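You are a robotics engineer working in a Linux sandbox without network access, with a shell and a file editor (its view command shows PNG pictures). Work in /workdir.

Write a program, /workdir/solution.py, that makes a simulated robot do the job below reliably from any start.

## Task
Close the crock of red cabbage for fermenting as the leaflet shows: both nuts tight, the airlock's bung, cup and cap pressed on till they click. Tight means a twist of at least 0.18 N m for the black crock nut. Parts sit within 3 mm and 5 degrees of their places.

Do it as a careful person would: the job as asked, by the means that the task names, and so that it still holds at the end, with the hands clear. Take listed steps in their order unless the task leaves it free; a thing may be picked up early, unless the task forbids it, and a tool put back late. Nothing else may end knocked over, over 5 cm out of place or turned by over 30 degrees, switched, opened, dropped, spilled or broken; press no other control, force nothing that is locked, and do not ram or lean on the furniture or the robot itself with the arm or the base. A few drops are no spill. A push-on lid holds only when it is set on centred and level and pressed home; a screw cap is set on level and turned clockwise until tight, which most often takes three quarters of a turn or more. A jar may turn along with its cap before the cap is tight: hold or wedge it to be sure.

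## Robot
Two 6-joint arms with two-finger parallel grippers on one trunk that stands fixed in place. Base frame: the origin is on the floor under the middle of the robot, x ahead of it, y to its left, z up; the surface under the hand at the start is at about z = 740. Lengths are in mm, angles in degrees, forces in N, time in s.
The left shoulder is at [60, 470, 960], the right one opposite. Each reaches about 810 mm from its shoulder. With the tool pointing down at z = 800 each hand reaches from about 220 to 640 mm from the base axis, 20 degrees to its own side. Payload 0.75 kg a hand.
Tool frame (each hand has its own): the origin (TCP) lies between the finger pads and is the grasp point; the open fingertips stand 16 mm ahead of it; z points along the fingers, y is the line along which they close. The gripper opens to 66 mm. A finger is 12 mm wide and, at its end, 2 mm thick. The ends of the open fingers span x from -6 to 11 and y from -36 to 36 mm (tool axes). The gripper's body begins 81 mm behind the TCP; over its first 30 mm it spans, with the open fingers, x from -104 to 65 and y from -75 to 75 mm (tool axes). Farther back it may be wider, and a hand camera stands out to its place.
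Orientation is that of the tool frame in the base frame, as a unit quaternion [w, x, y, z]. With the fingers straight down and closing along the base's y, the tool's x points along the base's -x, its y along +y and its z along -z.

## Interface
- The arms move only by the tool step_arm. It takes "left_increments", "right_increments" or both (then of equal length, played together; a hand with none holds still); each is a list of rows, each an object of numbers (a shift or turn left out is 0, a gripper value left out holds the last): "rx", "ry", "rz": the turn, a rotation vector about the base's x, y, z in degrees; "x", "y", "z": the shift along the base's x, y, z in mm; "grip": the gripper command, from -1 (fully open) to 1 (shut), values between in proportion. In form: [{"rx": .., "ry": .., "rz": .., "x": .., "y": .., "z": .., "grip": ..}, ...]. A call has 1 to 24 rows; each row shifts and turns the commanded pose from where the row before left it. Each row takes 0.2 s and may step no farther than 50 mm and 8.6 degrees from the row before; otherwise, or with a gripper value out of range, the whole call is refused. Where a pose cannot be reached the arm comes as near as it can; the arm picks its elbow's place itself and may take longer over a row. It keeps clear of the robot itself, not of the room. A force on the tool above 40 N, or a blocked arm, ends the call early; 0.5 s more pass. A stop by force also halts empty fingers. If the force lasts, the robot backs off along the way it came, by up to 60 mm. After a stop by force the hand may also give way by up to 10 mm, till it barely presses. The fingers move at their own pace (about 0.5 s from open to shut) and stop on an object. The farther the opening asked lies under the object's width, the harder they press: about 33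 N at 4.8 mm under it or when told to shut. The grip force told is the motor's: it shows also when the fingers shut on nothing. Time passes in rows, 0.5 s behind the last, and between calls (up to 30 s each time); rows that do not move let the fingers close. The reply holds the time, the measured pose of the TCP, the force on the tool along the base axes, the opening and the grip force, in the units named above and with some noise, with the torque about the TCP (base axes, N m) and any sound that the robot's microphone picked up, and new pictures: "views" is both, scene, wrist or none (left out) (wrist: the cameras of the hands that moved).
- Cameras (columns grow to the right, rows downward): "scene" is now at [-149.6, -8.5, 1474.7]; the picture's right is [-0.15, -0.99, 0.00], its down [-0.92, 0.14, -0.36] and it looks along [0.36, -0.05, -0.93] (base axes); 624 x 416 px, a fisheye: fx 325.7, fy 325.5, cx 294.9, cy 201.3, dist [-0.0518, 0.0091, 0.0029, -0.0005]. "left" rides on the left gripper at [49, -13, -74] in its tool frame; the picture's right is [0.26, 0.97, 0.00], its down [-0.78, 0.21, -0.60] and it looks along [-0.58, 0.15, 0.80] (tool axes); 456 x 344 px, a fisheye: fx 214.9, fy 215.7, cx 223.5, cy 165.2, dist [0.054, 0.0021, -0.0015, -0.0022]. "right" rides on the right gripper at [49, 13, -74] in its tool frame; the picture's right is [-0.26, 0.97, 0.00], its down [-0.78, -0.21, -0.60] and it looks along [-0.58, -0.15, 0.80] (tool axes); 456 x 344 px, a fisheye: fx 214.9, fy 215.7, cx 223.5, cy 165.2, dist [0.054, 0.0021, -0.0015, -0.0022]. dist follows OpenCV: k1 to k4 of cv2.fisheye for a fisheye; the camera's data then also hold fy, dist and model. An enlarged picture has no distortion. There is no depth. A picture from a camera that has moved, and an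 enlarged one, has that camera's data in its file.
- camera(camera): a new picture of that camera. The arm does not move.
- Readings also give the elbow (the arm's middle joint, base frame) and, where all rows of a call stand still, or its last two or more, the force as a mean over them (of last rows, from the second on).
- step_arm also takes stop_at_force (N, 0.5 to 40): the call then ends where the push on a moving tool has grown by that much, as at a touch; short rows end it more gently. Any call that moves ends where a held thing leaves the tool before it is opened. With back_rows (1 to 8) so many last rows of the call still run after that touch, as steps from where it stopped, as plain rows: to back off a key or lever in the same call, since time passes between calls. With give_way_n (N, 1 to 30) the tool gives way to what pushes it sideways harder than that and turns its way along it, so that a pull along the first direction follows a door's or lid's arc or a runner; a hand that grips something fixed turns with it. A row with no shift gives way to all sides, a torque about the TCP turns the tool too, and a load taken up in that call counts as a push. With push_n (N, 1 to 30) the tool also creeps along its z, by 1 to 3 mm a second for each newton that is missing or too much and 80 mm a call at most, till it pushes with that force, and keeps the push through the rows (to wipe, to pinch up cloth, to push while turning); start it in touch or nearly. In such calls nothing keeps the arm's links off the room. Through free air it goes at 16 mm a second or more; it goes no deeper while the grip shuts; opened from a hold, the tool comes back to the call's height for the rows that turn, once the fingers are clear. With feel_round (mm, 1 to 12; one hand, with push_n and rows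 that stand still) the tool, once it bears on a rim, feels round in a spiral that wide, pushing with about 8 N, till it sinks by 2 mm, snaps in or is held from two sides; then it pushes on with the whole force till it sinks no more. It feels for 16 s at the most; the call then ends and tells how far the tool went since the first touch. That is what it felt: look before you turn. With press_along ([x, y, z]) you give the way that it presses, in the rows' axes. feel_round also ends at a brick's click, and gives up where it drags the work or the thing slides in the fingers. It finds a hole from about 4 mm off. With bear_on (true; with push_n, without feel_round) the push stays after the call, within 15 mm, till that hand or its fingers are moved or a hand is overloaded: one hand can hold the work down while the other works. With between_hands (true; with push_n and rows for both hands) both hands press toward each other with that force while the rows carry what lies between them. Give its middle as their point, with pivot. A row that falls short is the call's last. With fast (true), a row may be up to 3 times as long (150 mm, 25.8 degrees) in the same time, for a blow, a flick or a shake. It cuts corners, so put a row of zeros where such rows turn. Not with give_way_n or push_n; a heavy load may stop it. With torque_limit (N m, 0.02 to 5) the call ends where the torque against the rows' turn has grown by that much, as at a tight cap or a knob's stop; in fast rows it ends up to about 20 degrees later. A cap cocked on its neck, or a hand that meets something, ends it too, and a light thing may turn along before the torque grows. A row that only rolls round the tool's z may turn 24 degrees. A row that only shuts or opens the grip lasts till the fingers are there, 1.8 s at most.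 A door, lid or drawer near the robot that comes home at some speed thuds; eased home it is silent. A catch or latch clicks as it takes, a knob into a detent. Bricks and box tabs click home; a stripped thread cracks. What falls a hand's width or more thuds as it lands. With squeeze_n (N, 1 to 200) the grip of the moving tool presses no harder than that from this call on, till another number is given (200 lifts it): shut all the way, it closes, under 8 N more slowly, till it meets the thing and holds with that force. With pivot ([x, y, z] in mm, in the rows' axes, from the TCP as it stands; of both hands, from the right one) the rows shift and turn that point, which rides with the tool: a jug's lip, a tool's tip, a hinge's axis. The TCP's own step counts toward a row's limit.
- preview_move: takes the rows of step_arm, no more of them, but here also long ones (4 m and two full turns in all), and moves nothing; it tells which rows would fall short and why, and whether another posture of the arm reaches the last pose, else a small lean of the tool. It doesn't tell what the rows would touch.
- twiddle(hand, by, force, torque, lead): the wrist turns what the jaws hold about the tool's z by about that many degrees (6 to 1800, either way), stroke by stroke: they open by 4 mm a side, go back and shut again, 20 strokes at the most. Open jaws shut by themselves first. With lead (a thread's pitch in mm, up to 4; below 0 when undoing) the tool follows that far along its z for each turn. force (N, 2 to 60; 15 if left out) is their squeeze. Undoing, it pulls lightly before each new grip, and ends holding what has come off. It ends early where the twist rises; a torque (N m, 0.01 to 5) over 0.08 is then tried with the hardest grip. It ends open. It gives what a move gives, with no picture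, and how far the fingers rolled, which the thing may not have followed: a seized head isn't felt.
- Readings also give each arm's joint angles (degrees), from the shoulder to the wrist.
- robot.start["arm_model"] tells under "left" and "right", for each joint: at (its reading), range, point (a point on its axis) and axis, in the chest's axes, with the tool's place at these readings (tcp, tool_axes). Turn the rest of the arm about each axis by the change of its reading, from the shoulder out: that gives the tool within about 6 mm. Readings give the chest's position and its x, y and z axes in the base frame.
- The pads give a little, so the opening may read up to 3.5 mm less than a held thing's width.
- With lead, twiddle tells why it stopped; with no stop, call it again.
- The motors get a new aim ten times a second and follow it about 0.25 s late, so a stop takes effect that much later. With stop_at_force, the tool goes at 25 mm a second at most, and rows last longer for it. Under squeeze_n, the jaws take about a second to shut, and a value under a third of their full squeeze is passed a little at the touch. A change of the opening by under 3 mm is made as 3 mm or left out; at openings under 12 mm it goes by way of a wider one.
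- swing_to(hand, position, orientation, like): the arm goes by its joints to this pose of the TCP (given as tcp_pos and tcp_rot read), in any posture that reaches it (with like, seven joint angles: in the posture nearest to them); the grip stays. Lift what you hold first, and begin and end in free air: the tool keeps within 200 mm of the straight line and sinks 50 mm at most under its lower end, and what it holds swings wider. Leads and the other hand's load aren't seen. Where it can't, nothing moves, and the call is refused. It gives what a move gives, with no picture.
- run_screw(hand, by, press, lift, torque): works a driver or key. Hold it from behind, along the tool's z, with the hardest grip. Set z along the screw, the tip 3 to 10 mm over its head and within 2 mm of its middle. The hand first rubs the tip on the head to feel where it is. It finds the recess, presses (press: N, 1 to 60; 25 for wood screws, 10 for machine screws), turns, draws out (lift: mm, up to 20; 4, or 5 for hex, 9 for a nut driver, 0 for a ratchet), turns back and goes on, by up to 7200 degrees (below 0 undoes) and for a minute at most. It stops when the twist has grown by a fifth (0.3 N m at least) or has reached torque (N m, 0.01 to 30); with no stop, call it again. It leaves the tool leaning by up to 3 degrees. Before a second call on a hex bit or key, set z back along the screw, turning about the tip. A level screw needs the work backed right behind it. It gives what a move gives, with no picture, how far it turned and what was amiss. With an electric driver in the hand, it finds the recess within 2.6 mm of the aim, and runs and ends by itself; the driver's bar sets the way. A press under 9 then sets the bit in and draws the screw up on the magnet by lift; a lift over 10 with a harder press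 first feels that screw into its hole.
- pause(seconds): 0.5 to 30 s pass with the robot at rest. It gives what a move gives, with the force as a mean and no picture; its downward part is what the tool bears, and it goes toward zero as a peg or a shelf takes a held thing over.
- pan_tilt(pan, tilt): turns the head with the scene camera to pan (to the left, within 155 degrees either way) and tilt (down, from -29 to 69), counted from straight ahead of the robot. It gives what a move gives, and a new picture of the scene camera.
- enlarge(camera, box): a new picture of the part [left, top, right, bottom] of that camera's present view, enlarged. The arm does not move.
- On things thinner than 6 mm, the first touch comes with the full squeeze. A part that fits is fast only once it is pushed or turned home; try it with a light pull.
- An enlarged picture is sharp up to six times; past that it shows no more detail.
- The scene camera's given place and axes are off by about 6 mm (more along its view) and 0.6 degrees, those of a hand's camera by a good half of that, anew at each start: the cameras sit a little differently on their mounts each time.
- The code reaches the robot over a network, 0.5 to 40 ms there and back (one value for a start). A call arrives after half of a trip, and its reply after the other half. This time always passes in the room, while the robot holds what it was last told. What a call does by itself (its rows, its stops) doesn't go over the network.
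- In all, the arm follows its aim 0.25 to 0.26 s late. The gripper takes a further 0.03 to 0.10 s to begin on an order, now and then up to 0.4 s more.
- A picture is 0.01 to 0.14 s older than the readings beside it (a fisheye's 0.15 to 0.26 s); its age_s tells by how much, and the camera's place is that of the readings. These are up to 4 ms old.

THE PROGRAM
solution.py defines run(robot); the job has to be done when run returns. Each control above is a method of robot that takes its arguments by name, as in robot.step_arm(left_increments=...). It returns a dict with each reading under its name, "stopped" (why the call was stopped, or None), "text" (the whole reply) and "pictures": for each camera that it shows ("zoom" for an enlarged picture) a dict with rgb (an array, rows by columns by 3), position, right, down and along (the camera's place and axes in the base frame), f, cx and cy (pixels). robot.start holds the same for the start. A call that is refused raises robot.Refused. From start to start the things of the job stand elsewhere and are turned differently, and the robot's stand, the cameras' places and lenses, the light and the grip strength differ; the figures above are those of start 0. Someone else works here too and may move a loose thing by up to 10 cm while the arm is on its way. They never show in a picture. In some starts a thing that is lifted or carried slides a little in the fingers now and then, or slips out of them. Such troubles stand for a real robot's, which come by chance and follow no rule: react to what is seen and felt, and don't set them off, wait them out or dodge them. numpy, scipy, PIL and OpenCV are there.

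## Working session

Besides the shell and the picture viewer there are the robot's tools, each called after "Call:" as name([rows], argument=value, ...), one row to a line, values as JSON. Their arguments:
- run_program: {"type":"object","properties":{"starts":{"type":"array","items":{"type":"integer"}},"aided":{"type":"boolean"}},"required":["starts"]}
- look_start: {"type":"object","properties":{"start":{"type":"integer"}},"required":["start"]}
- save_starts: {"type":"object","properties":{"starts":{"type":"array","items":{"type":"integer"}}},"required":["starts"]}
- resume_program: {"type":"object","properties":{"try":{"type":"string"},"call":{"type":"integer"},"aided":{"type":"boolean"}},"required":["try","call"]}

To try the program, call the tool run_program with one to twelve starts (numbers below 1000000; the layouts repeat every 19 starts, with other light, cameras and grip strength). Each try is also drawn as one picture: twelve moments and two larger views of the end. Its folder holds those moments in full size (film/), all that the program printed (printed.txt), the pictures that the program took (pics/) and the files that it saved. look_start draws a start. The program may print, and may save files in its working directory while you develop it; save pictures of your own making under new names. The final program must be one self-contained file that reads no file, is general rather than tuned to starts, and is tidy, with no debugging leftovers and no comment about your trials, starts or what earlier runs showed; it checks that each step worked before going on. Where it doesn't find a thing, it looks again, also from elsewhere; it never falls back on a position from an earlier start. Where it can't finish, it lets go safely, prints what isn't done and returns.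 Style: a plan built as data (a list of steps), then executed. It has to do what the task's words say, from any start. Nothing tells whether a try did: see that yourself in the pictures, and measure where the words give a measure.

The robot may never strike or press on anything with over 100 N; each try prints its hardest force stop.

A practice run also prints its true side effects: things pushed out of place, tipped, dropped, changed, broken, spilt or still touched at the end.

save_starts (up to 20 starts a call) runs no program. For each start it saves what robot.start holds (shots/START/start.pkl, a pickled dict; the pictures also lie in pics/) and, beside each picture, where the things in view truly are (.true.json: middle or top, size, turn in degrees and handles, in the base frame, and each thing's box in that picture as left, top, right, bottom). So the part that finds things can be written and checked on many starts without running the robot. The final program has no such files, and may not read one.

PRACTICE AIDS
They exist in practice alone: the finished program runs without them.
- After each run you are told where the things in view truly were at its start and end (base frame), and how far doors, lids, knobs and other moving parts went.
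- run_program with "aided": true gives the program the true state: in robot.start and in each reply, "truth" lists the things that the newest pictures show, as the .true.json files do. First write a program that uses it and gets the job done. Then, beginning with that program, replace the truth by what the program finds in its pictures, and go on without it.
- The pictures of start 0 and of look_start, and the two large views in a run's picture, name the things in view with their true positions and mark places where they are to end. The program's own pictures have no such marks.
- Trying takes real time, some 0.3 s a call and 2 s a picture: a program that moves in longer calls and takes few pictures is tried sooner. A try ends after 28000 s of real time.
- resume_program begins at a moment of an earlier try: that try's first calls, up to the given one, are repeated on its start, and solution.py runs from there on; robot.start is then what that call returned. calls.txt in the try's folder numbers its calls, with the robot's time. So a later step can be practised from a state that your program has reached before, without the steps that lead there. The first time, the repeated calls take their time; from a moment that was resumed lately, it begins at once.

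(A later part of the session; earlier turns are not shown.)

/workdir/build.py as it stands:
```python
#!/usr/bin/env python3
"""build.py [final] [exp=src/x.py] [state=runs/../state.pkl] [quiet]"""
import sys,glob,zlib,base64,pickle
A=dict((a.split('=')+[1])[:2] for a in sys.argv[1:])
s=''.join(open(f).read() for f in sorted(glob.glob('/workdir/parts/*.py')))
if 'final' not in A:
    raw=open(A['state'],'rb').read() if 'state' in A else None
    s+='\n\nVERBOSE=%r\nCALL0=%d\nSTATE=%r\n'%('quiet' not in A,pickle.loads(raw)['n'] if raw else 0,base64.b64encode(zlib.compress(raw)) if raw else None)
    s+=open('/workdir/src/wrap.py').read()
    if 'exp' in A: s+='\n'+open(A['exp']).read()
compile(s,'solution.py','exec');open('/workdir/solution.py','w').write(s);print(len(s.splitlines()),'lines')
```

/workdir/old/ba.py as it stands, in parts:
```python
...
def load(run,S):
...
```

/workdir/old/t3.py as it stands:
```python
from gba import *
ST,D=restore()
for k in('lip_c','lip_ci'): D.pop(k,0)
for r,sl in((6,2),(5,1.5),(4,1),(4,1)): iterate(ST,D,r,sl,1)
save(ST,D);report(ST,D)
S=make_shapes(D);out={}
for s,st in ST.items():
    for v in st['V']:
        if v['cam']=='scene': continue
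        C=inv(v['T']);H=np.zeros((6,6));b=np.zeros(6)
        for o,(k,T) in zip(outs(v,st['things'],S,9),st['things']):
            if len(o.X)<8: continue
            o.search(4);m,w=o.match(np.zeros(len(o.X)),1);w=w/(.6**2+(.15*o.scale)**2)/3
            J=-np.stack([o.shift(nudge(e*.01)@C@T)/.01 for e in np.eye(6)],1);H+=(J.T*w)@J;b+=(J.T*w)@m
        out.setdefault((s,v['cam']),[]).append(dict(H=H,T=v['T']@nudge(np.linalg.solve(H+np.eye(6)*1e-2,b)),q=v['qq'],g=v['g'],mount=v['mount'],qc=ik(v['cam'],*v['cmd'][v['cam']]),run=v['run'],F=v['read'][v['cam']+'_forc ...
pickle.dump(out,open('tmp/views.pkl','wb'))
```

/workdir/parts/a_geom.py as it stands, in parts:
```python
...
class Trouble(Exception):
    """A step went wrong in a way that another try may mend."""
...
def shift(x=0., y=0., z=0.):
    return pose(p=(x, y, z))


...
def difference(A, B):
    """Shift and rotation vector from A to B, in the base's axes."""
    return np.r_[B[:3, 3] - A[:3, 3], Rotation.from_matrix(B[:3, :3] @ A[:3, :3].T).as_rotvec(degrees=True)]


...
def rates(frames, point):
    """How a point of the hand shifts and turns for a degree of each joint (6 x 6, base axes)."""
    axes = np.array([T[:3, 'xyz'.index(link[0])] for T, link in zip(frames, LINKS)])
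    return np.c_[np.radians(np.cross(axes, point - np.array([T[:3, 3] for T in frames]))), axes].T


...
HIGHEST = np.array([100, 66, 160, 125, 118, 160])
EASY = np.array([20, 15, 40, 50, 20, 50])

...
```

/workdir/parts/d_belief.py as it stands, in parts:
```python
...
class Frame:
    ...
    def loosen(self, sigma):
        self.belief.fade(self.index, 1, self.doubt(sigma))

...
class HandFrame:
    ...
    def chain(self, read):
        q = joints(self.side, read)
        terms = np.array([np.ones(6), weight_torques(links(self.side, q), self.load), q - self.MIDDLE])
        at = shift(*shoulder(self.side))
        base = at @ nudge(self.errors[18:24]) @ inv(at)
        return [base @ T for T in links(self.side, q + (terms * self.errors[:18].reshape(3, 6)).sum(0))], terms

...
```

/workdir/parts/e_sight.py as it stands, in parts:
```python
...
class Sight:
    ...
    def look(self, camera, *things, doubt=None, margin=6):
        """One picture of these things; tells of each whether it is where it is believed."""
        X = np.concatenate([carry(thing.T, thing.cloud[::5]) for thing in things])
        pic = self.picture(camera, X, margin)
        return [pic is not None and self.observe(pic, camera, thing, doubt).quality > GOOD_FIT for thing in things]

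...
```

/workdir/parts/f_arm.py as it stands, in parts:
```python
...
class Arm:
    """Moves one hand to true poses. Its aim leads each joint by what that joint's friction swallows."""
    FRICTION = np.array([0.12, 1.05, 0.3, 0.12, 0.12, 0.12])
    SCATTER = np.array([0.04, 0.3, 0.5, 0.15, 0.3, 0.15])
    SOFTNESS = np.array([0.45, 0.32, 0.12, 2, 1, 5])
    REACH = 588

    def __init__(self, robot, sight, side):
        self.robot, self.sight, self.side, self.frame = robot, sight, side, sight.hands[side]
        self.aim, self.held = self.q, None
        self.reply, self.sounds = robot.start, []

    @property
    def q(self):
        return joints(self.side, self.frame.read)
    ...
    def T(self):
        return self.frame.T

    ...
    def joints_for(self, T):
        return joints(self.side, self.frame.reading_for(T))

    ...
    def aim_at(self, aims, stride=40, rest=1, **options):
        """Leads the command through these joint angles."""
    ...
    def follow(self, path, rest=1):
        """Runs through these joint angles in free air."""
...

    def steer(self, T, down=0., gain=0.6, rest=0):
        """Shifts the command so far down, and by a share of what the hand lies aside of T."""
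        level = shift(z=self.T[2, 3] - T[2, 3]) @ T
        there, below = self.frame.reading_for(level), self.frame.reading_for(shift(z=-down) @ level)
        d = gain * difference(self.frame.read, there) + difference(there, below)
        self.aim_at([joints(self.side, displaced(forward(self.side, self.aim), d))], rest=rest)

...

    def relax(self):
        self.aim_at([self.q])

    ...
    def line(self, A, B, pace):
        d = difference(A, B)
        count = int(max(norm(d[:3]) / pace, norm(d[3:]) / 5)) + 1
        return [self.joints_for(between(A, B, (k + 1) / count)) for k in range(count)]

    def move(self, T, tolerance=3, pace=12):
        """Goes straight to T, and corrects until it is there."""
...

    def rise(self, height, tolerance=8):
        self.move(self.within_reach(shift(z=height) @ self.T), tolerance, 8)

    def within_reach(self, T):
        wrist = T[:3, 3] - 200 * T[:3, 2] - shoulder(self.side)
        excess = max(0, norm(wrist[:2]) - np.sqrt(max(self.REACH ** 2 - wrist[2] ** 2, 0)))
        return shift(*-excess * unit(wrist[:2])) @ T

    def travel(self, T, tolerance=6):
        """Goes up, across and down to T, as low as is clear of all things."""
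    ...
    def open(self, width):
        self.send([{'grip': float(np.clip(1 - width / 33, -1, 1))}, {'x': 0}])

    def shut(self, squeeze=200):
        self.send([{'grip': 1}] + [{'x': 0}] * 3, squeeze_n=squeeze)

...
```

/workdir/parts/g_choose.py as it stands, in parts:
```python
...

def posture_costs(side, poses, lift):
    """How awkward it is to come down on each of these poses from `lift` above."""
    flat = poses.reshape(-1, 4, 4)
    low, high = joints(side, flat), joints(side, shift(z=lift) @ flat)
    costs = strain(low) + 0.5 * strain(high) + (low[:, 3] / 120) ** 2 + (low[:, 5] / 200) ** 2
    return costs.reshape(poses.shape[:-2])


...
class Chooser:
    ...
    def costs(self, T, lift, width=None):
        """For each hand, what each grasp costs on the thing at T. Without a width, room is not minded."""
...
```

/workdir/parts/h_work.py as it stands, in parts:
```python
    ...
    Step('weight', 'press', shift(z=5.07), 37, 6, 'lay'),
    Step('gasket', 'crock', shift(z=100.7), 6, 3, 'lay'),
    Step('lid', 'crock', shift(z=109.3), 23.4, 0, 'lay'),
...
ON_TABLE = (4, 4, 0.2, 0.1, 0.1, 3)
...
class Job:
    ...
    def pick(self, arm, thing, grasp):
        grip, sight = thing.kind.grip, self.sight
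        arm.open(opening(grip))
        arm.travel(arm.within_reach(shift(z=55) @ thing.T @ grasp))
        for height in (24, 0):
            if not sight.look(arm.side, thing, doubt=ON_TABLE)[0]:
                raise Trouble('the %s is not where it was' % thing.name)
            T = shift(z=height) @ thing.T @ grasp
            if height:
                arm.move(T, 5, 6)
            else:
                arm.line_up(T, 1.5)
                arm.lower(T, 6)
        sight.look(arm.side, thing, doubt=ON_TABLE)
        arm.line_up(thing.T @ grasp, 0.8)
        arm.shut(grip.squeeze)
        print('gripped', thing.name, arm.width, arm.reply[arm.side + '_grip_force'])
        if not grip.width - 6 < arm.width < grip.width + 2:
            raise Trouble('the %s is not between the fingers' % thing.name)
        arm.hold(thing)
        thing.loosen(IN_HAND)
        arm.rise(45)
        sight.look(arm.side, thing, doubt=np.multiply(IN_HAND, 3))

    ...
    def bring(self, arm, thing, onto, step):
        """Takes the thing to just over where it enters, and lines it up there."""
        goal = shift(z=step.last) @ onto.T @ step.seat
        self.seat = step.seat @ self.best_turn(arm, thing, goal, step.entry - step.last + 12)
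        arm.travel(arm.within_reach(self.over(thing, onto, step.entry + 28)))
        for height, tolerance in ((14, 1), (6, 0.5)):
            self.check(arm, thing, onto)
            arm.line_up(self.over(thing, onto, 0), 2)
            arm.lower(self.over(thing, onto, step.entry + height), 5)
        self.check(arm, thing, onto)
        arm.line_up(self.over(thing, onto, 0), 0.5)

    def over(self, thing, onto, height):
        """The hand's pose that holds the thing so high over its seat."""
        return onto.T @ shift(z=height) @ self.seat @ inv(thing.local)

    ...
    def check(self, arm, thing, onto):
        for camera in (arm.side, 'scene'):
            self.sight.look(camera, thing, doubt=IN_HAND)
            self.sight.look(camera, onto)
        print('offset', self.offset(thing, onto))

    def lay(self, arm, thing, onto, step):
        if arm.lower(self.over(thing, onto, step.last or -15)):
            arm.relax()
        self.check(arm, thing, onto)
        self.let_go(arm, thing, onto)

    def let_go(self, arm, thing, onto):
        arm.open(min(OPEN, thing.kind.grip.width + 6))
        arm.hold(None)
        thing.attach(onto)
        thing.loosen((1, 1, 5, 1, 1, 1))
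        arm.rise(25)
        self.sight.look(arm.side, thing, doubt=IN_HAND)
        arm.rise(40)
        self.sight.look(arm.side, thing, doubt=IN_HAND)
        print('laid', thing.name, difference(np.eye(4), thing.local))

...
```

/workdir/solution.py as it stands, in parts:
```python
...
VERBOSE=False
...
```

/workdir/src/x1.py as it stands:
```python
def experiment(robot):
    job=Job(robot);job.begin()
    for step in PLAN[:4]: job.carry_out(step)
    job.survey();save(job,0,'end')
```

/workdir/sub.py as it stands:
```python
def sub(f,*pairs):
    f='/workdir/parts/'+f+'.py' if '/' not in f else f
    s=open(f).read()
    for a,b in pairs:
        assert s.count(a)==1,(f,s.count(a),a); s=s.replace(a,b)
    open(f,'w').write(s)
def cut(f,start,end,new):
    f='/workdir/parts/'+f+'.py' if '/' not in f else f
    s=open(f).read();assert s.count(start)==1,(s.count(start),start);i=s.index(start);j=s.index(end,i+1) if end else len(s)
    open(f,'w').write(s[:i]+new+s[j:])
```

Call:
run_program(starts=[3,7], aided=true)

```text
start 3: the program ran to its end; ended at 358 s after 359 calls; force stops 0; side effects: none; picture: runs/018_start3/film.png
truly, at the start (base frame, mm): red cabbage crock middle [475.0, 70.0, 806.0], turned -90.0 degrees; cabbage press middle [298.0, 314.0, 761.0], turned -91.0 degrees; crock weight middle [321.0, 197.0, 752.0], turned -70.0 degrees; crock gasket middle [502.0, 302.0, 744.0], turned 51.0 degrees; crock lid middle [513.0, -156.0, 754.0], turned 2.0 degrees; airlock float middle [362.0, -68.0, 759.0], turned 119.0 degrees; black crock nut middle [286.0, 86.0, 749.0], turned -68.0 degrees; black crock nut middle [357.0, 27.0, 749.0], turned -15.0 degrees; airlock bung middle [345.0, 99.0, 752.0], turned -121.0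 degrees; airlock cup middle [282.0, -151.0, 760.0], turned 141.0 degrees; airlock cap middle [316.0, -211.0, 750.0], turned -20.0 degrees; airlock holder middle [297.0, -58.0, 750.0], turned -82.0 degrees; fermenting crock leaflet middle [677.0, 80.0, 943.0], turned -90.0 degrees
truly, at the end (base frame, mm): red cabbage crock middle [477.0, 69.0, 806.0], turned -90.0 degrees; cabbage press middle [477.0, 69.0, 816.0], turned 22.0 degrees; crock weight middle [476.0, 70.0, 812.0], turned -100.0 degrees; crock gasket middle [475.0, 69.0, 844.0], turned 0.0 degrees; crock lid middle [475.0, 72.0, 873.0], turned 90.0 degrees; airlock float middle [362.0, -68.0, 759.0], turned 119.0 degrees; black crock nut middle [286.0, 86.0, 749.0], turned -68.0 degrees; black crock nut middle [357.0, 27.0, 749.0], turned -15.0 degrees; airlock bung middle [345.0, 99.0, 752.0], turned -121.0 degrees; airlock cup middle [282.0, -151.0, 760.0], turned 141.0 degrees; airlock cap middle [316.0, -211.0, 750.0], turned -20.0 degrees
truly, parts that move: light switch rocker turns from -7 (shut) to 7 (open) degrees: 7 at the start, 7 to 7 on the way, 7 at the end
0.0, 856.0] [850.0, 862.0]
   vs truth: crock [6, 2, 0] t0/0 @[475.0, 70.0, 806.0] [740.0, 873.0]; gasket [5, 2, 0] t0/0 @[475.0, 70.0, 856.0] [851.0, 861.0]
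>> 254 lay left gasket crock gasket
>> 264 check left gasket crock
offset [ 0.11 -0.83  3.54 -0.07 -0.06 -0.24]
   vs truth: crock [6, 2, 0] t0/0 @[475.0, 70.0, 806.0] [740.0, 873.0]; gasket [6, 2, 1] t0/0 @[475.0, 69.0, 848.0] [843.0, 853.0]
>> 268 let_go left gasket crock
laid gasket [  -1.72   -0.12  101.75   -0.27    0.12 -140.49]
   vs truth: crock [4, 3, 0] t0/0 @[477.0, 69.0, 806.0] [740.0, 873.0]; gasket [6, 1, 2] t0/0 @[475.0, 69.0, 844.0] [840.0, 849.0]
>> 273 carry_out lid
>> 273 survey 
   vs truth: crock [4, 3, 0] t0/0; press [4, 3, 1] t0/0; weight [5, 2, 8] t0/0; gasket [6, 1, 2] t0/0; lid [6, 0, 0] t0/0; float [6, 0, 0] t0/0; nut [5, 2, 0] t0/0; nut [5, 1, 0] t0/0; bung [4, 2, 0] t0/0; cup [5, 0, -1] t81/85; cap [5, -1, 1] t0/0
>> 276 pick right lid
gripped lid 45.2 32.3
   vs truth: lid [4, 2, 0] t0/0 @[514.0, -156.0, 792.0] [777.0, 807.0]
>> 301 bring right lid crock lid
>> 303 check right lid crock
offset [ 2.44  5.74 48.72  0.83  3.04  0.33]
   vs truth: crock [4, 3, 0] t0/0 @[477.0, 69.0, 806.0] [740.0, 873.0]; lid [6, 2, 2] t3/3 @[478.0, 76.0, 910.0] [892.0, 929.0]
>> 309 check right lid crock
offset [ 0.01  1.16 24.78 -0.65  0.73  0.1 ]
   vs truth: crock [4, 3, 0] t0/0 @[477.0, 69.0, 806.0] [740.0, 873.0]; lid [6, 2, 1] t1/0 @[475.0, 72.0, 887.0] [873.0, 901.0]
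>> 313 check right lid crock
offset [-0.1   1.15 24.65 -0.54  0.65  0.06]
   vs truth: crock [4, 3, 0] t0/0 @[477.0, 69.0, 806.0] [740.0, 873.0]; lid [6, 2, 1] t1/0 @[475.0, 72.0, 887.0] [873.0, 901.0]
   vs truth: crock [4, 3, 0] t0/0 @[477.0, 69.0, 806.0] [740.0, 873.0]; lid [6, 2, 1] t0/0 @[474.0, 70.0, 887.0] [872.0, 901.0]
>> 324 lay right lid crock lid
>> 345 check right lid crock
offset [ 0.72  0.16 12.34 -7.45  3.35  0.14]
   vs truth: crock [4, 3, 0] t0/0 @[477.0, 69.0, 806.0] [740.0, 873.0]; lid [6, 2, 2] t8/9 @[476.0, 72.0, 874.0] [841.0, 907.0]
>> 349 let_go right lid crock
laid lid [ -0.29  -0.39 121.19  -0.77   7.86  -0.07]
   vs truth: crock [4, 3, 0] t0/0 @[477.0, 69.0, 806.0] [740.0, 873.0]; lid [6, 2, 2] t8/8 @[475.0, 72.0, 873.0] [843.0, 904.0]
>> 355 survey 
   vs truth: crock [4, 3, 1] t0/0; press [4, 4, 1] t0/0; weight [5, 3, 8] t0/0; gasket [6, 2, 2] t0/0; lid [6, 2, 2] t8/8; float [6, 1, 0] t0/0; nut [4, 2, 0] t0/0; nut [5, 1, 0] t0/0; bung [4, 2, 0] t0/0; cup [5, 1, -1] t81/85; cap [5, 0, 1] t0/0

start 7: the program ran to its end; ended at 366 s after 390 calls; force stops 0; side effects: none; picture: runs/018_start7/film.png
truly, at the start (base frame, mm): red cabbage crock middle [525.0, 20.0, 806.0], turned -90.0 degrees; cabbage press middle [376.0, 275.0, 761.0], turned -85.0 degrees; crock weight middle [380.0, 93.0, 752.0], turned -82.0 degrees; crock gasket middle [547.0, 261.0, 744.0], turned 90.0 degrees; crock lid middle [542.0, -216.0, 754.0], turned 1.0 degrees; airlock float middle [408.0, -61.0, 759.0], turned 178.0 degrees; black crock nut middle [293.0, 174.0, 749.0], turned -82.0 degrees; black crock nut middle [403.0, 159.0, 749.0], turned 155.0 degrees; airlock bung middle [374.0, 12.0, 752.0], turned 138.0 degrees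; airlock cup middle [383.0, -134.0, 776.0], turned -90.0 degrees; airlock cap middle [342.0, -241.0, 750.0], turned -128.0 degrees; airlock holder middle [383.0, -134.0, 750.0], turned -90.0 degrees; fermenting crock leaflet middle [746.0, 16.0, 943.0], turned -92.0 degrees
truly, at the end (base frame, mm): red cabbage crock middle [527.0, 18.0, 806.0], turned -90.0 degrees; cabbage press middle [527.0, 18.0, 816.0], turned -155.0 degrees; crock weight middle [527.0, 19.0, 812.0], turned -42.0 degrees; crock gasket middle [524.0, 21.0, 848.0], turned 149.0 degrees; crock lid middle [526.0, 20.0, 866.0], turned 90.0 degrees; airlock float middle [408.0, -61.0, 759.0], turned 178.0 degrees; black crock nut middle [293.0, 174.0, 749.0], turned -82.0 degrees; black crock nut middle [403.0, 159.0, 749.0], turned 155.0 degrees; airlock bung middle [374.0, 12.0, 752.0], turned 138.0 degrees; airlock cup middle [383.0, -134.0, 776.0], turned -90.0 degrees; airlock cap middle [342.0, -241.0, 750.0], turned -128.0 degrees
truly, parts that move: light switch rocker turns from -7 (shut) to 7 (open) degrees: 7 at the start, 7 to 7 on the way, 7 at the end
truth: crock [-3, 1, 0] t0/0 @[525.0, 20.0, 806.0] [740.0, 873.0]; gasket [-2, 1, 1] t0/0 @[524.0, 20.0, 856.0] [851.0, 861.0]
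>> 278 lay left gasket crock gasket
>> 287 check left gasket crock
offset [-0.48  0.84  1.66  0.25  0.06 -0.07]
   vs truth: crock [-3, 1, 0] t0/0 @[525.0, 20.0, 806.0] [740.0, 873.0]; gasket [-2, 2, 1] t0/0 @[524.0, 20.0, 846.0] [841.0, 851.0]
>> 291 let_go left gasket crock
laid gasket [  0.52   1.5  106.76  -1.77   0.37 -30.27]
   vs truth: crock [-5, 3, 0] t0/0 @[527.0, 18.0, 806.0] [740.0, 873.0]; gasket [-3, 0, 3] t2/3 @[523.0, 21.0, 848.0] [839.0, 856.0]
>> 296 carry_out lid
>> 296 survey 
   vs truth: crock [-5, 3, 0] t0/0; press [-5, 2, 1] t0/0; weight [-4, 2, 6] t0/0; gasket [-3, 0, 3] t2/3; lid [-2, 1, 0] t0/0; float [-3, 0, 0] t0/0; nut [-4, 1, 0] t0/0; nut [-4, 1, 0] t0/0; bung [-3, 1, 0] t0/0; cup [0, 0, -3] t7/0; cap [-2, -1, 1] t0/0
>> 303 pick right lid
gripped lid 45.5 32.8
   vs truth: lid [-2, 1, -1] t1/1 @[541.0, -218.0, 788.0] [771.0, 805.0]
>> 328 bring right lid crock lid
>> 332 check right lid crock
offset [-3.48 -4.34 46.52  1.   -2.16  0.03]
   vs truth: crock [-5, 3, 0] t0/0 @[527.0, 18.0, 806.0] [740.0, 873.0]; lid [-3, 0, -1] t2/2 @[521.0, 16.0, 911.0] [892.0, 930.0]
>> 343 check right lid crock
offset [ 0.08 -0.61 33.86 -0.52  0.54 -0.03]
   vs truth: crock [-5, 3, 0] t0/0 @[527.0, 18.0, 806.0] [740.0, 873.0]; lid [-2, 2, 0] t1/1 @[525.0, 19.0, 897.0] [881.0, 913.0]
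>> 348 check right lid crock
offset [-0.29 -1.62 22.43  0.27 -0.95  0.36]
   vs truth: crock [-5, 3, 0] t0/0 @[527.0, 18.0, 806.0] [740.0, 873.0]; lid [-3, 1, 0] t1/1 @[525.0, 18.0, 886.0] [870.0, 902.0]
   vs truth: crock [-5, 3, 0] t0/0 @[527.0, 18.0, 806.0] [740.0, 873.0]; lid [-2, 1, -1] t0/0 @[522.0, 18.0, 907.0] [892.0, 921.0]
>> 359 lay right lid crock lid
>> 374 check right lid crock
offset [-2.27  0.16  3.56 -2.4  -5.73  1.81]
   vs truth: crock [-5, 3, 0] t0/0 @[527.0, 18.0, 806.0] [740.0, 873.0]; lid [-7, 3, -1] t6/1 @[526.0, 19.0, 868.0] [852.0, 884.0]
>> 378 let_go right lid crock
laid lid [ -0.49   0.45 112.01  -2.31   1.83   0.35]
   vs truth: crock [-5, 3, 0] t0/0 @[527.0, 18.0, 806.0] [740.0, 873.0]; lid [-5, 1, 0] t3/3 @[526.0, 20.0, 866.0] [846.0, 886.0]
>> 383 survey 
   vs truth: crock [-5, 3, 0] t0/0; press [-4, 3, 0] t0/0; weight [-4, 3, 6] t0/0; gasket [-3, 1, 3] t2/3; lid [-5, 1, 0] t3/3; float [-3, 1, 0] t0/0; nut [-4, 1, 0] t0/0; nut [-4, 1, 0] t0/0; bung [-3, 1, 0] t0/0; cup [0, 0, -3] t7/0; cap [-2, 0, 1] t0/0
```

```bash
cd /workdir && cat > lg.py <<'EOF'
import pickle,sys,numpy as np
np.set_printoptions(precision=1,suppress=True,linewidth=220,sign=' ')
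d,side,a,b=sys.argv[1],sys.argv[2],int(sys.argv[3]),int(sys.argv[4])
L=pickle.load(open(f'runs/{d}/log.pkl','rb'))
for n,name,k,r in L:
    if a<=n<=b and side+'_tcp_pos' in r and name not in('enlarge',):
        rows=k.get(side+'_increments') or []
        inc=np.sum([[x.get(c,0) for c in('x','y','z','rx','ry','rz')] for x in rows] or [[0]*6],0)
        q=np.delete(r[side+'_joint angles'],2)
        print(n,name[:4],len(rows),'inc',inc,'p',np.array(r[side+'_tcp_pos']),'q',q,'F',np.array(r[side+'_force']),'w',r[side+'_gripper_width'],*([np.round(r[side+'_ft_torque'],2).tolist()] if len(sys.argv)>5 else []))
EOF
python3 lg.py 018_start3 right 295 350; python3 lg.py 018_start7 right 328 380
```

```text
295 step 1 inc [-0.4 -1.5 -0.3 -0.2  0.1 -0.2] p [ 517.1 -152.   773.4] q [ 47.7  50.8  75.4 -49.7  54.8 103.4] F [-2.8 -2.2  2.3] w 60.1
296 step 1 inc [-0.7 -1.5 -0.3 -0.2  0.1 -0.2] p [ 517.  -153.4  773.5] q [ 47.7  50.8  75.4 -49.7  55.2 103.4] F [-1.1 -1.3  0.6] w 60.1
297 step 1 inc [-0.6 -0.7 -0.3 -0.   0.1 -0.1] p [ 516.8 -153.7  773.2] q [ 47.7  50.8  75.5 -49.7  55.2 103.5] F [ 2.9  5.3  2.6] w 60.1
298 step 1 inc [-0.5 -0.5 -0.3  0.   0.1 -0. ] p [ 516.7 -154.6  773. ] q [ 47.7  50.8  75.6 -50.   55.2 103.4] F [ 2.   3.9  4.5] w 59.7
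299 step 4 inc [ 0  0  0  0  0  0] p [ 516.7 -154.9  773.1] q [ 47.7  50.7  75.6 -49.9  55.2 103.3] F [ 2.3  4.9  4.9] w 45.2
300 step 8 inc [ 4.2  7.2 65.3  1.5 -1.9  0.6] p [ 516.4 -154.4  810.8] q [ 47.7  46.5  75.7 -47.4  58.3  99. ] F [ 3.1  4.  -6.5] w 45.2
302 step 24 inc [-24.9 135.7  88.9   2.5  16.8  52. ] p [496.1 -19.3 918.6] q [ 49.2  44.7  51.3 -11.7  62.3  26.5] F [-11.  -13.9  -2.5] w 45.2
303 step 14 inc [-20.5  86.7   0.2   7.3  -5.9  35.2] p [ 477.8   70.9  922.6] q [ 50.3  52.4  39.1   8.3  55.4 -14. ] F [ 3.7  3.9  3.2] w 45.2
308 step 1 inc [-2.6 -3.1 -0.2 -0.5 -1.8 -0.1] p [ 475.2   67.3  904.9] q [ 50.7  52.1  42.5   6.9  53.1 -13.9] F [ 9.7 10.8 -0.3] w 45.2
309 step 1 inc [-1.1 -1.  -0.4  0.5 -1.5  0. ] p [ 473.5   67.   898.7] q [ 51.1  50.9  46.3   5.6  49.5 -13.9] F [ 14.8  16.7   1. ] w 45.2
318 step 1 inc [-0.3 -0.8 -0.3  0.3 -0.4  0. ] p [ 473.    66.5  898.4] q [ 51.2  50.1  48.2   5.8  47.7 -14.2] F [ 14.7  17.4   1.3] w 45.2
319 step 1 inc [ 0.3 -0.6 -0.3 -0.1 -0.   0.1] p [ 472.9   66.5  898.5] q [ 51.2  50.1  48.3   5.8  47.7 -14.2] F [10.9 12.9 -1.2] w 45.2
320 step 1 inc [ 0.3 -0.6 -0.3 -0.1 -0.   0.1] p [ 472.7   66.1  898.5] q [ 51.1  49.9  48.5   6.   47.6 -14.2] F [ 13.   17.9   0.4] w 45.2
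321 step 1 inc [ 0.5 -0.4 -0.3 -0.1 -0.1  0. ] p [ 473.    65.6  898.4] q [ 51.1  49.9  48.6   5.7  47.6 -14.2] F [12.5 16.  -0.8] w 45.2
322 step 1 inc [ 0.3 -0.1 -0.3  0.  -0.1  0.1] p [ 473.    65.5  898.4] q [ 51.1  49.9  48.7   5.7  47.6 -14.2] F [12.5 15.7 -1. ] w 45.2
323 step 1 inc [ 0.3 -0.  -0.3  0.  -0.1  0.1] p [ 473.    65.4  898.4] q [ 51.1  49.8  48.7   5.7  47.6 -14.2] F [12.1 14.7 -1.1] w 45.2
324 step 1 inc [ 0.3  0.  -0.3  0.  -0.1  0.1] p [ 473.    65.3  898.4] q [ 51.1  49.8  48.7   5.7  47.6 -14.2] F [ 9.8 12.5 -2.5] w 45.2
325 step 1 inc [ 0.2  0.1 -3.   0.  -0.1  0.1] p [ 472.8   65.   896.5] q [ 51.1  49.7  49.4   5.7  46.8 -14.3] F [ 12.6  15.    0.4] w 45.2
326 step 1 inc [ 0.3  0.3 -3.  -0.1  0.1  0. ] p [ 472.9   65.   896.5] q [ 51.1  49.7  49.4   5.7  46.8 -14.3] F [ 5.3  6.4 -1.5] w 45.2
327 step 1 inc [ 0.2  0.3 -3.  -0.1  0.1  0. ] p [ 473.2   65.3  896.7] q [ 51.1  49.7  49.5   5.7  46.5 -14.3] F [  7.8  10.1   1.3] w 45.2
328 step 1 inc [ 0.1  0.1 -3.  -0.2  0.2  0.1] p [ 473.3   65.5  896.7] q [ 51.1  49.7  49.4   5.7  46.5 -14.8] F [-3.9 -4.2 -2.2] w 45.2
329 step 1 inc [ 0.  -0.  -3.  -0.1  0.3 -0.2] p [ 473.3   65.4  896.7] q [ 51.1  49.7  49.4   5.8  46.6 -14.9] F [-1.5 -1.9 -1.5] w 45.2
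330 step 1 inc [ 0.   0.  -3.  -0.1  0.3 -0.1] p [ 473.2   65.4  896.7] q [ 51.1  49.7  49.4   6.   46.6 -14.8] F [-3.6 -4.6 -0.2] w 45.2
331 step 1 inc [ 0.1  0.  -3.  -0.1  0.1 -0.1] p [ 473.2   65.4  896.7] q [ 51.   49.7  49.4   6.   46.6 -14.8] F [-1.3 -0.7  2.2] w 45.2
332 step 1 inc [ 0.1  0.  -3.  -0.1  0.1 -0.1] p [ 473.7   65.8  896.4] q [ 51.   49.8  49.4   6.   46.4 -14.8] F [-4.3 -4.8  1.6] w 45.2
333 step 1 inc [-0.2 -0.2 -3.  -0.2  0.2 -0.1] p [ 474.    65.7  895.5] q [ 51.   49.8  49.7   6.   46.  -14.7] F [ 3.4  4.   3.6] w 45.2
334 step 1 inc [-0.4 -0.1 -2.9 -0.3  0.2  0. ] p [ 473.6   65.2  892.7] q [ 51.   50.   49.6   6.   46.2 -14.4] F [ -8.4 -10.1  -0.2] w 45.2
335 step 1 inc [-0.2  0.2 -3.  -0.1 -0.   0.1] p [ 474.    65.9  891.5] q [ 51.   50.3  49.2   5.9  46.4 -14.4] F [ -9.6 -13.8   1.7] w 45.2
336 step 1 inc [-0.5 -0.2 -3.  -0.1 -0.   0.1] p [ 473.9   66.1  890. ] q [ 51.1  50.4  49.5   5.9  45.9 -14.4] F [ 2.2  5.1  4.6] w 45.2
337 step 1 inc [-0.4 -0.3 -3.  -0.2  0.1  0.1] p [ 474.4   66.7  888.5] q [ 51.1  50.5  49.6   5.9  45.5 -14.4] F [ 3.2  4.6  5.9] w 45.2
338 step 1 inc [-0.8 -0.7 -3.  -0.3  0.2  0.2] p [ 474.2   67.   887.8] q [ 51.1  50.5  49.7   6.2  45.3 -14.7] F [-2.5 -2.7  5.2] w 45.2
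339 step 1 inc [-0.6 -0.9 -2.9 -0.3  0.1  0.1] p [ 474.2   67.   887.7] q [ 51.1  50.5  49.7   6.2  45.3 -14.8] F [ 0.3  1.5  6.2] w 45.2
340 step 1 inc [-0.6 -0.9 -2.9 -0.3  0.1  0. ] p [ 474.2   67.   887. ] q [ 51.1  50.5  49.9   6.2  45.  -15. ] F [ 3.5  5.8  7.7] w 45.2
341 step 1 inc [-0.7 -0.9 -2.9 -0.3  0.3 -0. ] p [ 474.2   66.9  886.9] q [ 51.1  50.5  50.    6.1  44.9 -15. ] F [ 5.9  6.9  9.4] w 45.2
342 step 1 inc [-0.7 -0.8 -2.9 -0.3  0.3 -0.1] p [ 474.3   67.3  886.4] q [ 51.1  50.5  50.1   6.   44.8 -14.9] F [-0.4  0.1  5.1] w 45.2
343 step 1 inc [-0.7 -1.1 -2.9 -0.3  0.4 -0.1] p [ 474.2   67.2  886.3] q [ 51.1  50.5  50.2   6.1  44.7 -15.1] F [ 12.9  16.2  10.6] w 45.2
344 step 1 inc [-0.7 -1.  -2.9 -0.3  0.4 -0.1] p [ 474.    67.   886.1] q [ 51.1  50.3  50.5   6.1  44.4 -15.1] F [ 16.9  21.4  13. ] w 45.2
345 step 2 inc [ 4.5  8.  14.8  2.4 -1.7  0.1] p [ 474.2   67.9  885.5] q [ 51.1  50.6  50.2   6.2  44.4 -15.1] F [ 0.6  0.6  7.5] w 45.2
350 step 2 inc [ 0  0  0  0  0  0] p [ 473.6   68.3  882.6] q [ 51.1  50.8  50.2   6.4  44.3 -15.3] F [-7.5 -8.2  4.6] w 52.3
329 step 24 inc [-11.8 137.5 137.5   4.1   6.6  56.2] p [536.8 -73.  962.8] q [ 45.   50.6  31.1 -16.5  83.   50.2] F [-12.9 -12.1  -4.7] w 45.5
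330 step 13 inc [-14.2  91.  -32.    1.8  -5.8  32.1] p [ 522.2   18.8  932.5] q [49.  56.5 27.3 -8.6 69.1 22.9] F [ 3.1  4.   1.5] w 45.5
331 step 3 inc [-4.2 -3.7 -2.8 -0.5 -2.5  0.2] p [ 517.4   14.   902.1] q [ 49.6  54.2  37.4 -11.3  62.6  24.5] F [ 14.7  18.6   0.3] w 45.5
332 step 5 inc [ 0.4  0.8 27.7  1.6 -1.7 -0. ] p [ 518.3   15.6  925.3] q [ 49.8  52.5  37.  -12.   63.   24.8] F [-1.4 -2.4 -6.5] w 45.5
337 step 1 inc [ 2.8  2.8 -0.3 -0.6  1.3 -0.1] p [ 520.4   20.3  954.8] q [ 49.8  53.7  29.5 -11.1  67.7  23.9] F [-13.1 -15.8  -5.3] w 45.5
338 step 1 inc [ 1.3 -0.6 -0.  -1.5  1.6 -0.1] p [ 520.9   20.4  954.4] q [ 49.8  60.8  14.8 -10.4  77.2  21.9] F [-4.4 -5.8 -1.1] w 45.5
339 step 1 inc [-0.3 -2.1 -5.4 -0.5  0.7 -0.1] p [ 520.6   18.1  949.3] q [49.6 61.2 14.6 -9.9 77.9 21.6] F [-4.7 -5.1 -1.5] w 45.5
340 step 1 inc [ 0.3 -0.1 -5.3 -0.2  0.2 -0.1] p [ 521.3   17.5  944.6] q [49.4 62.  14.  -9.8 78.1 21.6] F [-2.2 -2.5  1.3] w 45.5
341 step 1 inc [ 0.4  0.8 -5.2 -0.1  0.  -0.1] p [ 522.    18.2  928.2] q [49.4 62.1 16.7 -9.9 76.1 21.7] F [-4.6 -5.2 -2. ] w 45.5
342 step 1 inc [ 0.5  1.1 -5.   0.4 -0.2 -0.1] p [ 522.9   19.3  920.4] q [ 49.4  62.1  18.2 -10.   74.7  22.4] F [ 5.8  7.2 -1.8] w 45.5
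343 step 1 inc [-0.   0.4 -3.4  0.3 -0.3  0.2] p [ 523.4   20.   916.3] q [ 49.4  62.1  19.  -10.   73.8  22.5] F [ 5.4  8.3 -1.2] w 45.5
348 step 1 inc [-0.2  0.3 -3.6  0.3 -0.3  0.1] p [ 522.7   18.5  901.5] q [ 49.4  59.9  26.2 -10.4  69.2  23. ] F [15.3 17.6 -0.6] w 45.5
353 step 1 inc [ 0.5  1.  -0.3 -0.2  0.6 -0.3] p [ 523.3   18.8  911.6] q [ 49.4  59.8  24.4 -10.4  70.5  23.3] F [-7.5 -9.1 -5. ] w 45.5
354 step 1 inc [-0.3  0.5 -0.3 -0.4  0.7 -0. ] p [ 524.2   20.7  925. ] q [ 49.4  61.1  19.5 -10.1  73.4  23.1] F [ -8.9 -11.6  -3.1] w 45.5
355 step 1 inc [-2.7 -3.  -0.8 -0.9  0.9  0.2] p [ 521.1   18.1  924.1] q [49.4 62.4 16.7 -9.7 76.3 22.2] F [-7.9 -7.8 -0.9] w 45.5
356 step 1 inc [-0.4 -0.9 -0.6 -0.2  0.2 -0.1] p [ 520.3   18.5  923.7] q [49.4 63.4 14.7 -9.4 77.5 22.1] F [-4.7 -5.3 -1.5] w 45.5
357 step 1 inc [ 0.2 -1.  -0.6 -0.3  0.  -0.1] p [ 520.1   17.5  922.5] q [49.4 64.  13.5 -9.5 78.4 22. ] F [-3.2 -3.2 -1.3] w 45.5
358 step 1 inc [ 0.5 -0.2 -0.6 -0.1 -0.1  0. ] p [ 520.2   17.5  922.4] q [49.4 64.3 12.9 -9.5 78.7 21.9] F [-2.  -3.3  0. ] w 45.5
359 step 1 inc [ 0.4 -0.2 -0.6 -0.1 -0.1  0. ] p [ 520.5   17.6  921.7] q [49.4 64.5 12.8 -9.5 78.7 21.9] F [-2.5 -2.2 -0.1] w 45.5
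360 step 1 inc [ 0.6  0.2 -3.2 -0.1 -0.  -0. ] p [ 520.5   18.   918.8] q [49.4 65.  12.4 -9.5 78.6 21.9] F [-2.6 -1.6  0.2] w 45.5
361 step 1 inc [ 0.9  0.3 -3.2  0.  -0.1 -0. ] p [ 520.5   18.   918.5] q [49.4 65.1 12.2 -9.5 78.8 21.8] F [-0.3 -0.1  2. ] w 45.5
362 step 1 inc [ 0.9  0.3 -3.1  0.  -0.1 -0. ] p [ 521.4   17.4  901.2] q [49.4 63.7 18.1 -9.9 75.1 22.2] F [ 5.6  8.5  3.7] w 45.5
363 step 1 inc [ 1.   1.6 -3.   0.5 -0.3 -0.1] p [ 522.7   18.9  901.4] q [ 49.4  62.4  20.9 -10.2  72.7  22.9] F [ 2.6  5.6  4.1] w 45.5
364 step 1 inc [ 0.3  0.7 -3.   0.1  0.1  0.1] p [ 523.5   19.2  900.5] q [ 49.4  62.4  21.1 -10.2  72.3  23. ] F [-2.7 -3.5 -1.3] w 45.5
365 step 1 inc [-0.2  0.5 -3.   0.   0.2  0. ] p [ 523.5   20.3  904.7] q [49.4 62.6 20.  -9.9 72.9 22.9] F [-10.3 -11.9  -2.7] w 45.5
366 step 1 inc [-0.2 -0.1 -3.  -0.2  0.2  0.1] p [ 523.5   20.3  901.9] q [49.3 63.8 18.1 -9.6 73.9 22.6] F [-7.4 -9.3 -2.4] w 45.5
367 step 1 inc [-0.2 -0.1 -3.  -0.2  0.  -0. ] p [ 523.9   18.1  887.5] q [49.2 63.8 20.6 -9.7 72.3 22.8] F [ 7.6  6.8  2.6] w 45.5
368 step 1 inc [-0.5  1.2 -3.   0.3 -0.4  0.1] p [ 523.9   17.7  882.7] q [ 49.3  62.1  25.  -10.3  69.3  23.3] F [ 10.8  13.6   3.6] w 45.5
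369 step 1 inc [-0.5  1.5 -3.   0.3  0.   0.1] p [ 523.6   19.3  885.7] q [ 49.3  62.1  24.6 -10.1  69.4  23.5] F [-4.4 -6.8 -3. ] w 45.5
370 step 1 inc [-0.3  0.5 -3.   0.1  0.   0.1] p [ 523.9   19.9  884.5] q [ 49.3  62.1  24.8 -10.   69.1  23.5] F [ 8.9  6.7  1.1] w 45.5
371 step 1 inc [-0.5  0.2 -3.  -0.1 -0.   0.1] p [ 523.9   19.9  883.7] q [ 49.3  62.1  25.1 -10.1  68.8  23.5] F [ 2.5  4.8  3.6] w 45.5
372 step 1 inc [-0.5  0.2 -3.   0.   0.   0.1] p [ 524.2   19.7  882.9] q [ 49.3  61.7  26.  -10.2  68.1  23.5] F [ 8.2  9.9  8.6] w 45.5
373 step 1 inc [-0.6  0.3 -3.  -0.1  0.2 -0. ] p [ 524.2   19.8  882.8] q [ 49.3  61.1  27.2 -10.3  67.2  23.6] F [ 10.3  10.6   9.3] w 45.5
374 step 2 inc [ 3.  -2.  21.9  1.  -1.8  0. ] p [ 523.8   19.6  883. ] q [ 49.4  60.3  29.  -10.5  66.   23.8] F [ 15.2  19.    0.6] w 45.5
379 step 2 inc [ 0  0  0  0  0  0] p [ 523.8   19.3  882.1] q [ 49.4  60.   29.7 -10.6  65.6  23.9] F [ 14.4  17.    0.2] w 52.5
380 step 6 inc [ -8.9 -10.7  34.5   0.9  -0.8  -0.1] p [ 514.1    9.4  911.9] q [ 49.4  52.4  38.9 -10.6  63.4  24.3] F [ 15.6  16.9   0.8] w 52.5
```

```bash
cd /workdir && cat > tmp/ed.py <<'EOF'
from sub import *
cut('f_arm',"    def steer(self, T","    def relax(self)",'''    def miss(self, T):
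        """The shift and turn from the hand's pose to T, at the foot of what it holds."""
        foot = np.eye(4) if self.held is None else self.held.local
        return difference(self.T @ foot, T @ foot)

    def aside(self, T):
        return norm(self.miss(T)[[0, 1, 5]])

    def mend(self, T):
        """Joint steps that bring the hand over T. Shoulder and elbow rest, as they would have to turn back."""
        J = rates(self.frame.chain(self.frame.read)[0], (self.held or self).T[:3, 3])
        weighed = J.T * self.CARE
        return np.linalg.solve(weighed @ J + np.diag(self.SLOTH), weighed @ self.miss(T))

    def steer(self, T, down=0., gain=0.6, rest=0):
        """Leads the command so far down, and by a share of what the hand lies aside of T."""
        self.aim_at([self.aim + gain * self.mend(T) + self.joints_for(shift(z=-down) @ self.T) - self.q], rest=rest)
        if VERBOSE > 1: print('  steer', self.robot.n, -self.miss(T), self.q[1:3], self.reply[self.side + '_force'])

    def line_up(self, T, tolerance):
        for _ in range(7):
            if self.aside(T) < tolerance:
                break
            self.steer(T)

    def lower(self, T, pace=3., force=7.):
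        """Goes straight down to T; tells whether it bears on something before."""
        heights, pushes = [-self.miss(T)[2]], []
        for _ in range(int(max(heights[0], 0) / pace) + 12):
            if heights[-1] < 1:
                break
            self.steer(T, np.clip(0.7 * heights[-1], 1, pace))
            heights.append(-self.miss(T)[2])
            pushes.append(self.push)
            if len(pushes) > 2 and np.mean(pushes[-2:]) > force and heights[-3] - heights[-1] < 0.6 * pace:
                return True
        return False

''')
sub('f_arm',("    REACH = 588\n","    CARE = np.array([1, 1, 0, 0.5, 0.5, 2])\n    SLOTH = np.array([0.1, 1e4, 1e4, 0.1, 0.1, 0.1])\n    REACH = 585\n"),
("    def rise(self, height, tolerance=8):","""    def sink(self, T):
        \"\"\"Comes down to T in one go, which leaves the joints' slack taken up for going on down.\"\"\"
        self.follow(self.line(self.T, T, 6))

    def rise(self, height, tolerance=8):"""))
cut('h_work',"        for height in (24, 0):","        arm.shut(grip.squeeze)",'''        if not sight.look(arm.side, thing, doubt=ON_TABLE)[0]:
            raise Trouble('the %s is not where it was' % thing.name)
        arm.move(arm.within_reach(shift(z=50) @ thing.T @ grasp), 5)
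        arm.sink(shift(z=24) @ thing.T @ grasp)
        sight.look(arm.side, thing, doubt=ON_TABLE)
        arm.line_up(thing.T @ grasp, 1.5)
        arm.lower(thing.T @ grasp, 6)
        sight.look(arm.side, thing, doubt=ON_TABLE)
        arm.line_up(thing.T @ grasp, 0.8)
''')
cut('h_work',"        arm.travel(arm.within_reach(self.over(thing, onto, step.entry + 28)))","    def over(",'''        arm.travel(arm.within_reach(self.over(thing, onto, step.entry + 40)))
        self.check(arm, thing, onto)
        if arm.aside(self.over(thing, onto, 0)) > 4:
            arm.move(arm.within_reach(self.over(thing, onto, step.entry + 40)), 4)
        arm.sink(self.over(thing, onto, step.entry + 18))
        self.check(arm, thing, onto)
        arm.line_up(self.over(thing, onto, 0), 1.5)
        arm.lower(self.over(thing, onto, step.entry + 7))
        self.check(arm, thing, onto)
        arm.line_up(self.over(thing, onto, 0), 0.5)

''')
sub('h_work',("        thing.loosen((1, 1, 5, 1, 1, 1))\n","        thing.loosen((1, 1, 5, 1, 1, 1))\n        self.things['crock'].loosen((1.5, 1.5, 0, 0, 0, 1))\n"),
("shift(z=100.7), 6, 3,","shift(z=100.7), 6, 5.5,"),
("    def lay(self, arm, thing, onto, step):\n        if arm.lower(self.over(thing, onto, step.last or -15)):","    def lay(self, arm, thing, onto, step):\n        if arm.lower(self.over(thing, onto, step.last or -6)):"))
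sub('g_choose',("def posture_costs(side, poses, lift):\n    \"\"\"How awkward it is to come down on each of these poses from `lift` above.\"\"\"","def posture_costs(side, poses, lift):\n    \"\"\"How awkward it is to come down on each of these poses from `lift` above. A stretched arm is unsteady.\"\"\""),
("    return costs.reshape(poses.shape[:-2])","    costs += (np.maximum(70 - low[:, 2], 0) / 17) ** 2\n    return costs.reshape(poses.shape[:-2])"))
sub('a_geom',("EASY = np.array([20, 15, 40, 50, 20, 50])","EASY = np.array([20, 15, 25, 50, 20, 50])"))
sub('/workdir/build.py',("('quiet' not in A,","(int(A.get('v',0)),"))
EOF
PYTHONPATH=. python3 tmp/ed.py && cat dev.py && python3 build.py exp=src/x1.py v=2 && (timeout 500 python3 t3.py 0 3 7 )
```

```text
import sys,pickle,glob,json,time
sys.path.insert(0,'/workdir')
exec(''.join(open(f).read() for f in sorted(glob.glob('/workdir/parts/*.py'))))
from mont import mont
np.set_printoptions(precision=2,suppress=True,linewidth=170)
def draw(pic,fits,up=1):
    im=cv2.resize(pic.rgb.astype(np.uint8),None,fx=up,fy=up,interpolation=cv2.INTER_CUBIC)
    for f,where in fits:
        o=f.outline
        if o is None: continue
        w=o.match(where,1.5)[1]
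        for p,k in zip((pic.pixel(carry(where,o.X))+.5)*up-.5,w): cv2.circle(im,(int(p[0]*16),int(p[1]*16)),16,(0,255,255) if k>.3 else (255,0,255),-1,cv2.LINE_AA,4)
    return im
def truth_things(W,truth):
    nuts=['left nut','right nut'];out={}
    for t in sorted(truth,key=lambda t:-t['centre'][1]):
        k=t['name'].split()[-1]
        if k=='nut': k=nuts.pop(0)
        if k in W.things: out[k]=t
    return out
1445 lines
0 19 pre l3.3/30 wei l3.9/30 gas l4.8/-22 lid r5.0/38 lef l2.3/15 rig r2.6/23 bun l3.9/30 cup r5.5/45 flo NONE cap r5.1/45 85 -44.0 [317.0, -104.0, 760.0]
3 23 pre l2.4/15 wei l2.5/15 gas l3.8/-7 lid r5.8/38 lef l1.9/0 rig r2.5/23 bun l2.8/15 cup r6.4/-68 flo NONE cap r5.2/45 85 141.0 [282.0, -151.0, 760.0]
7 21 pre l3.3/30 wei l3.8/30 gas l4.7/-22 lid r5.2/45 lef l2.6/15 rig l5.9/45 bun l3.9/30 cup l4.8/38 flo NONE cap r5.0/45 0 -90.0 [383.0, -134.0, 776.0]
```

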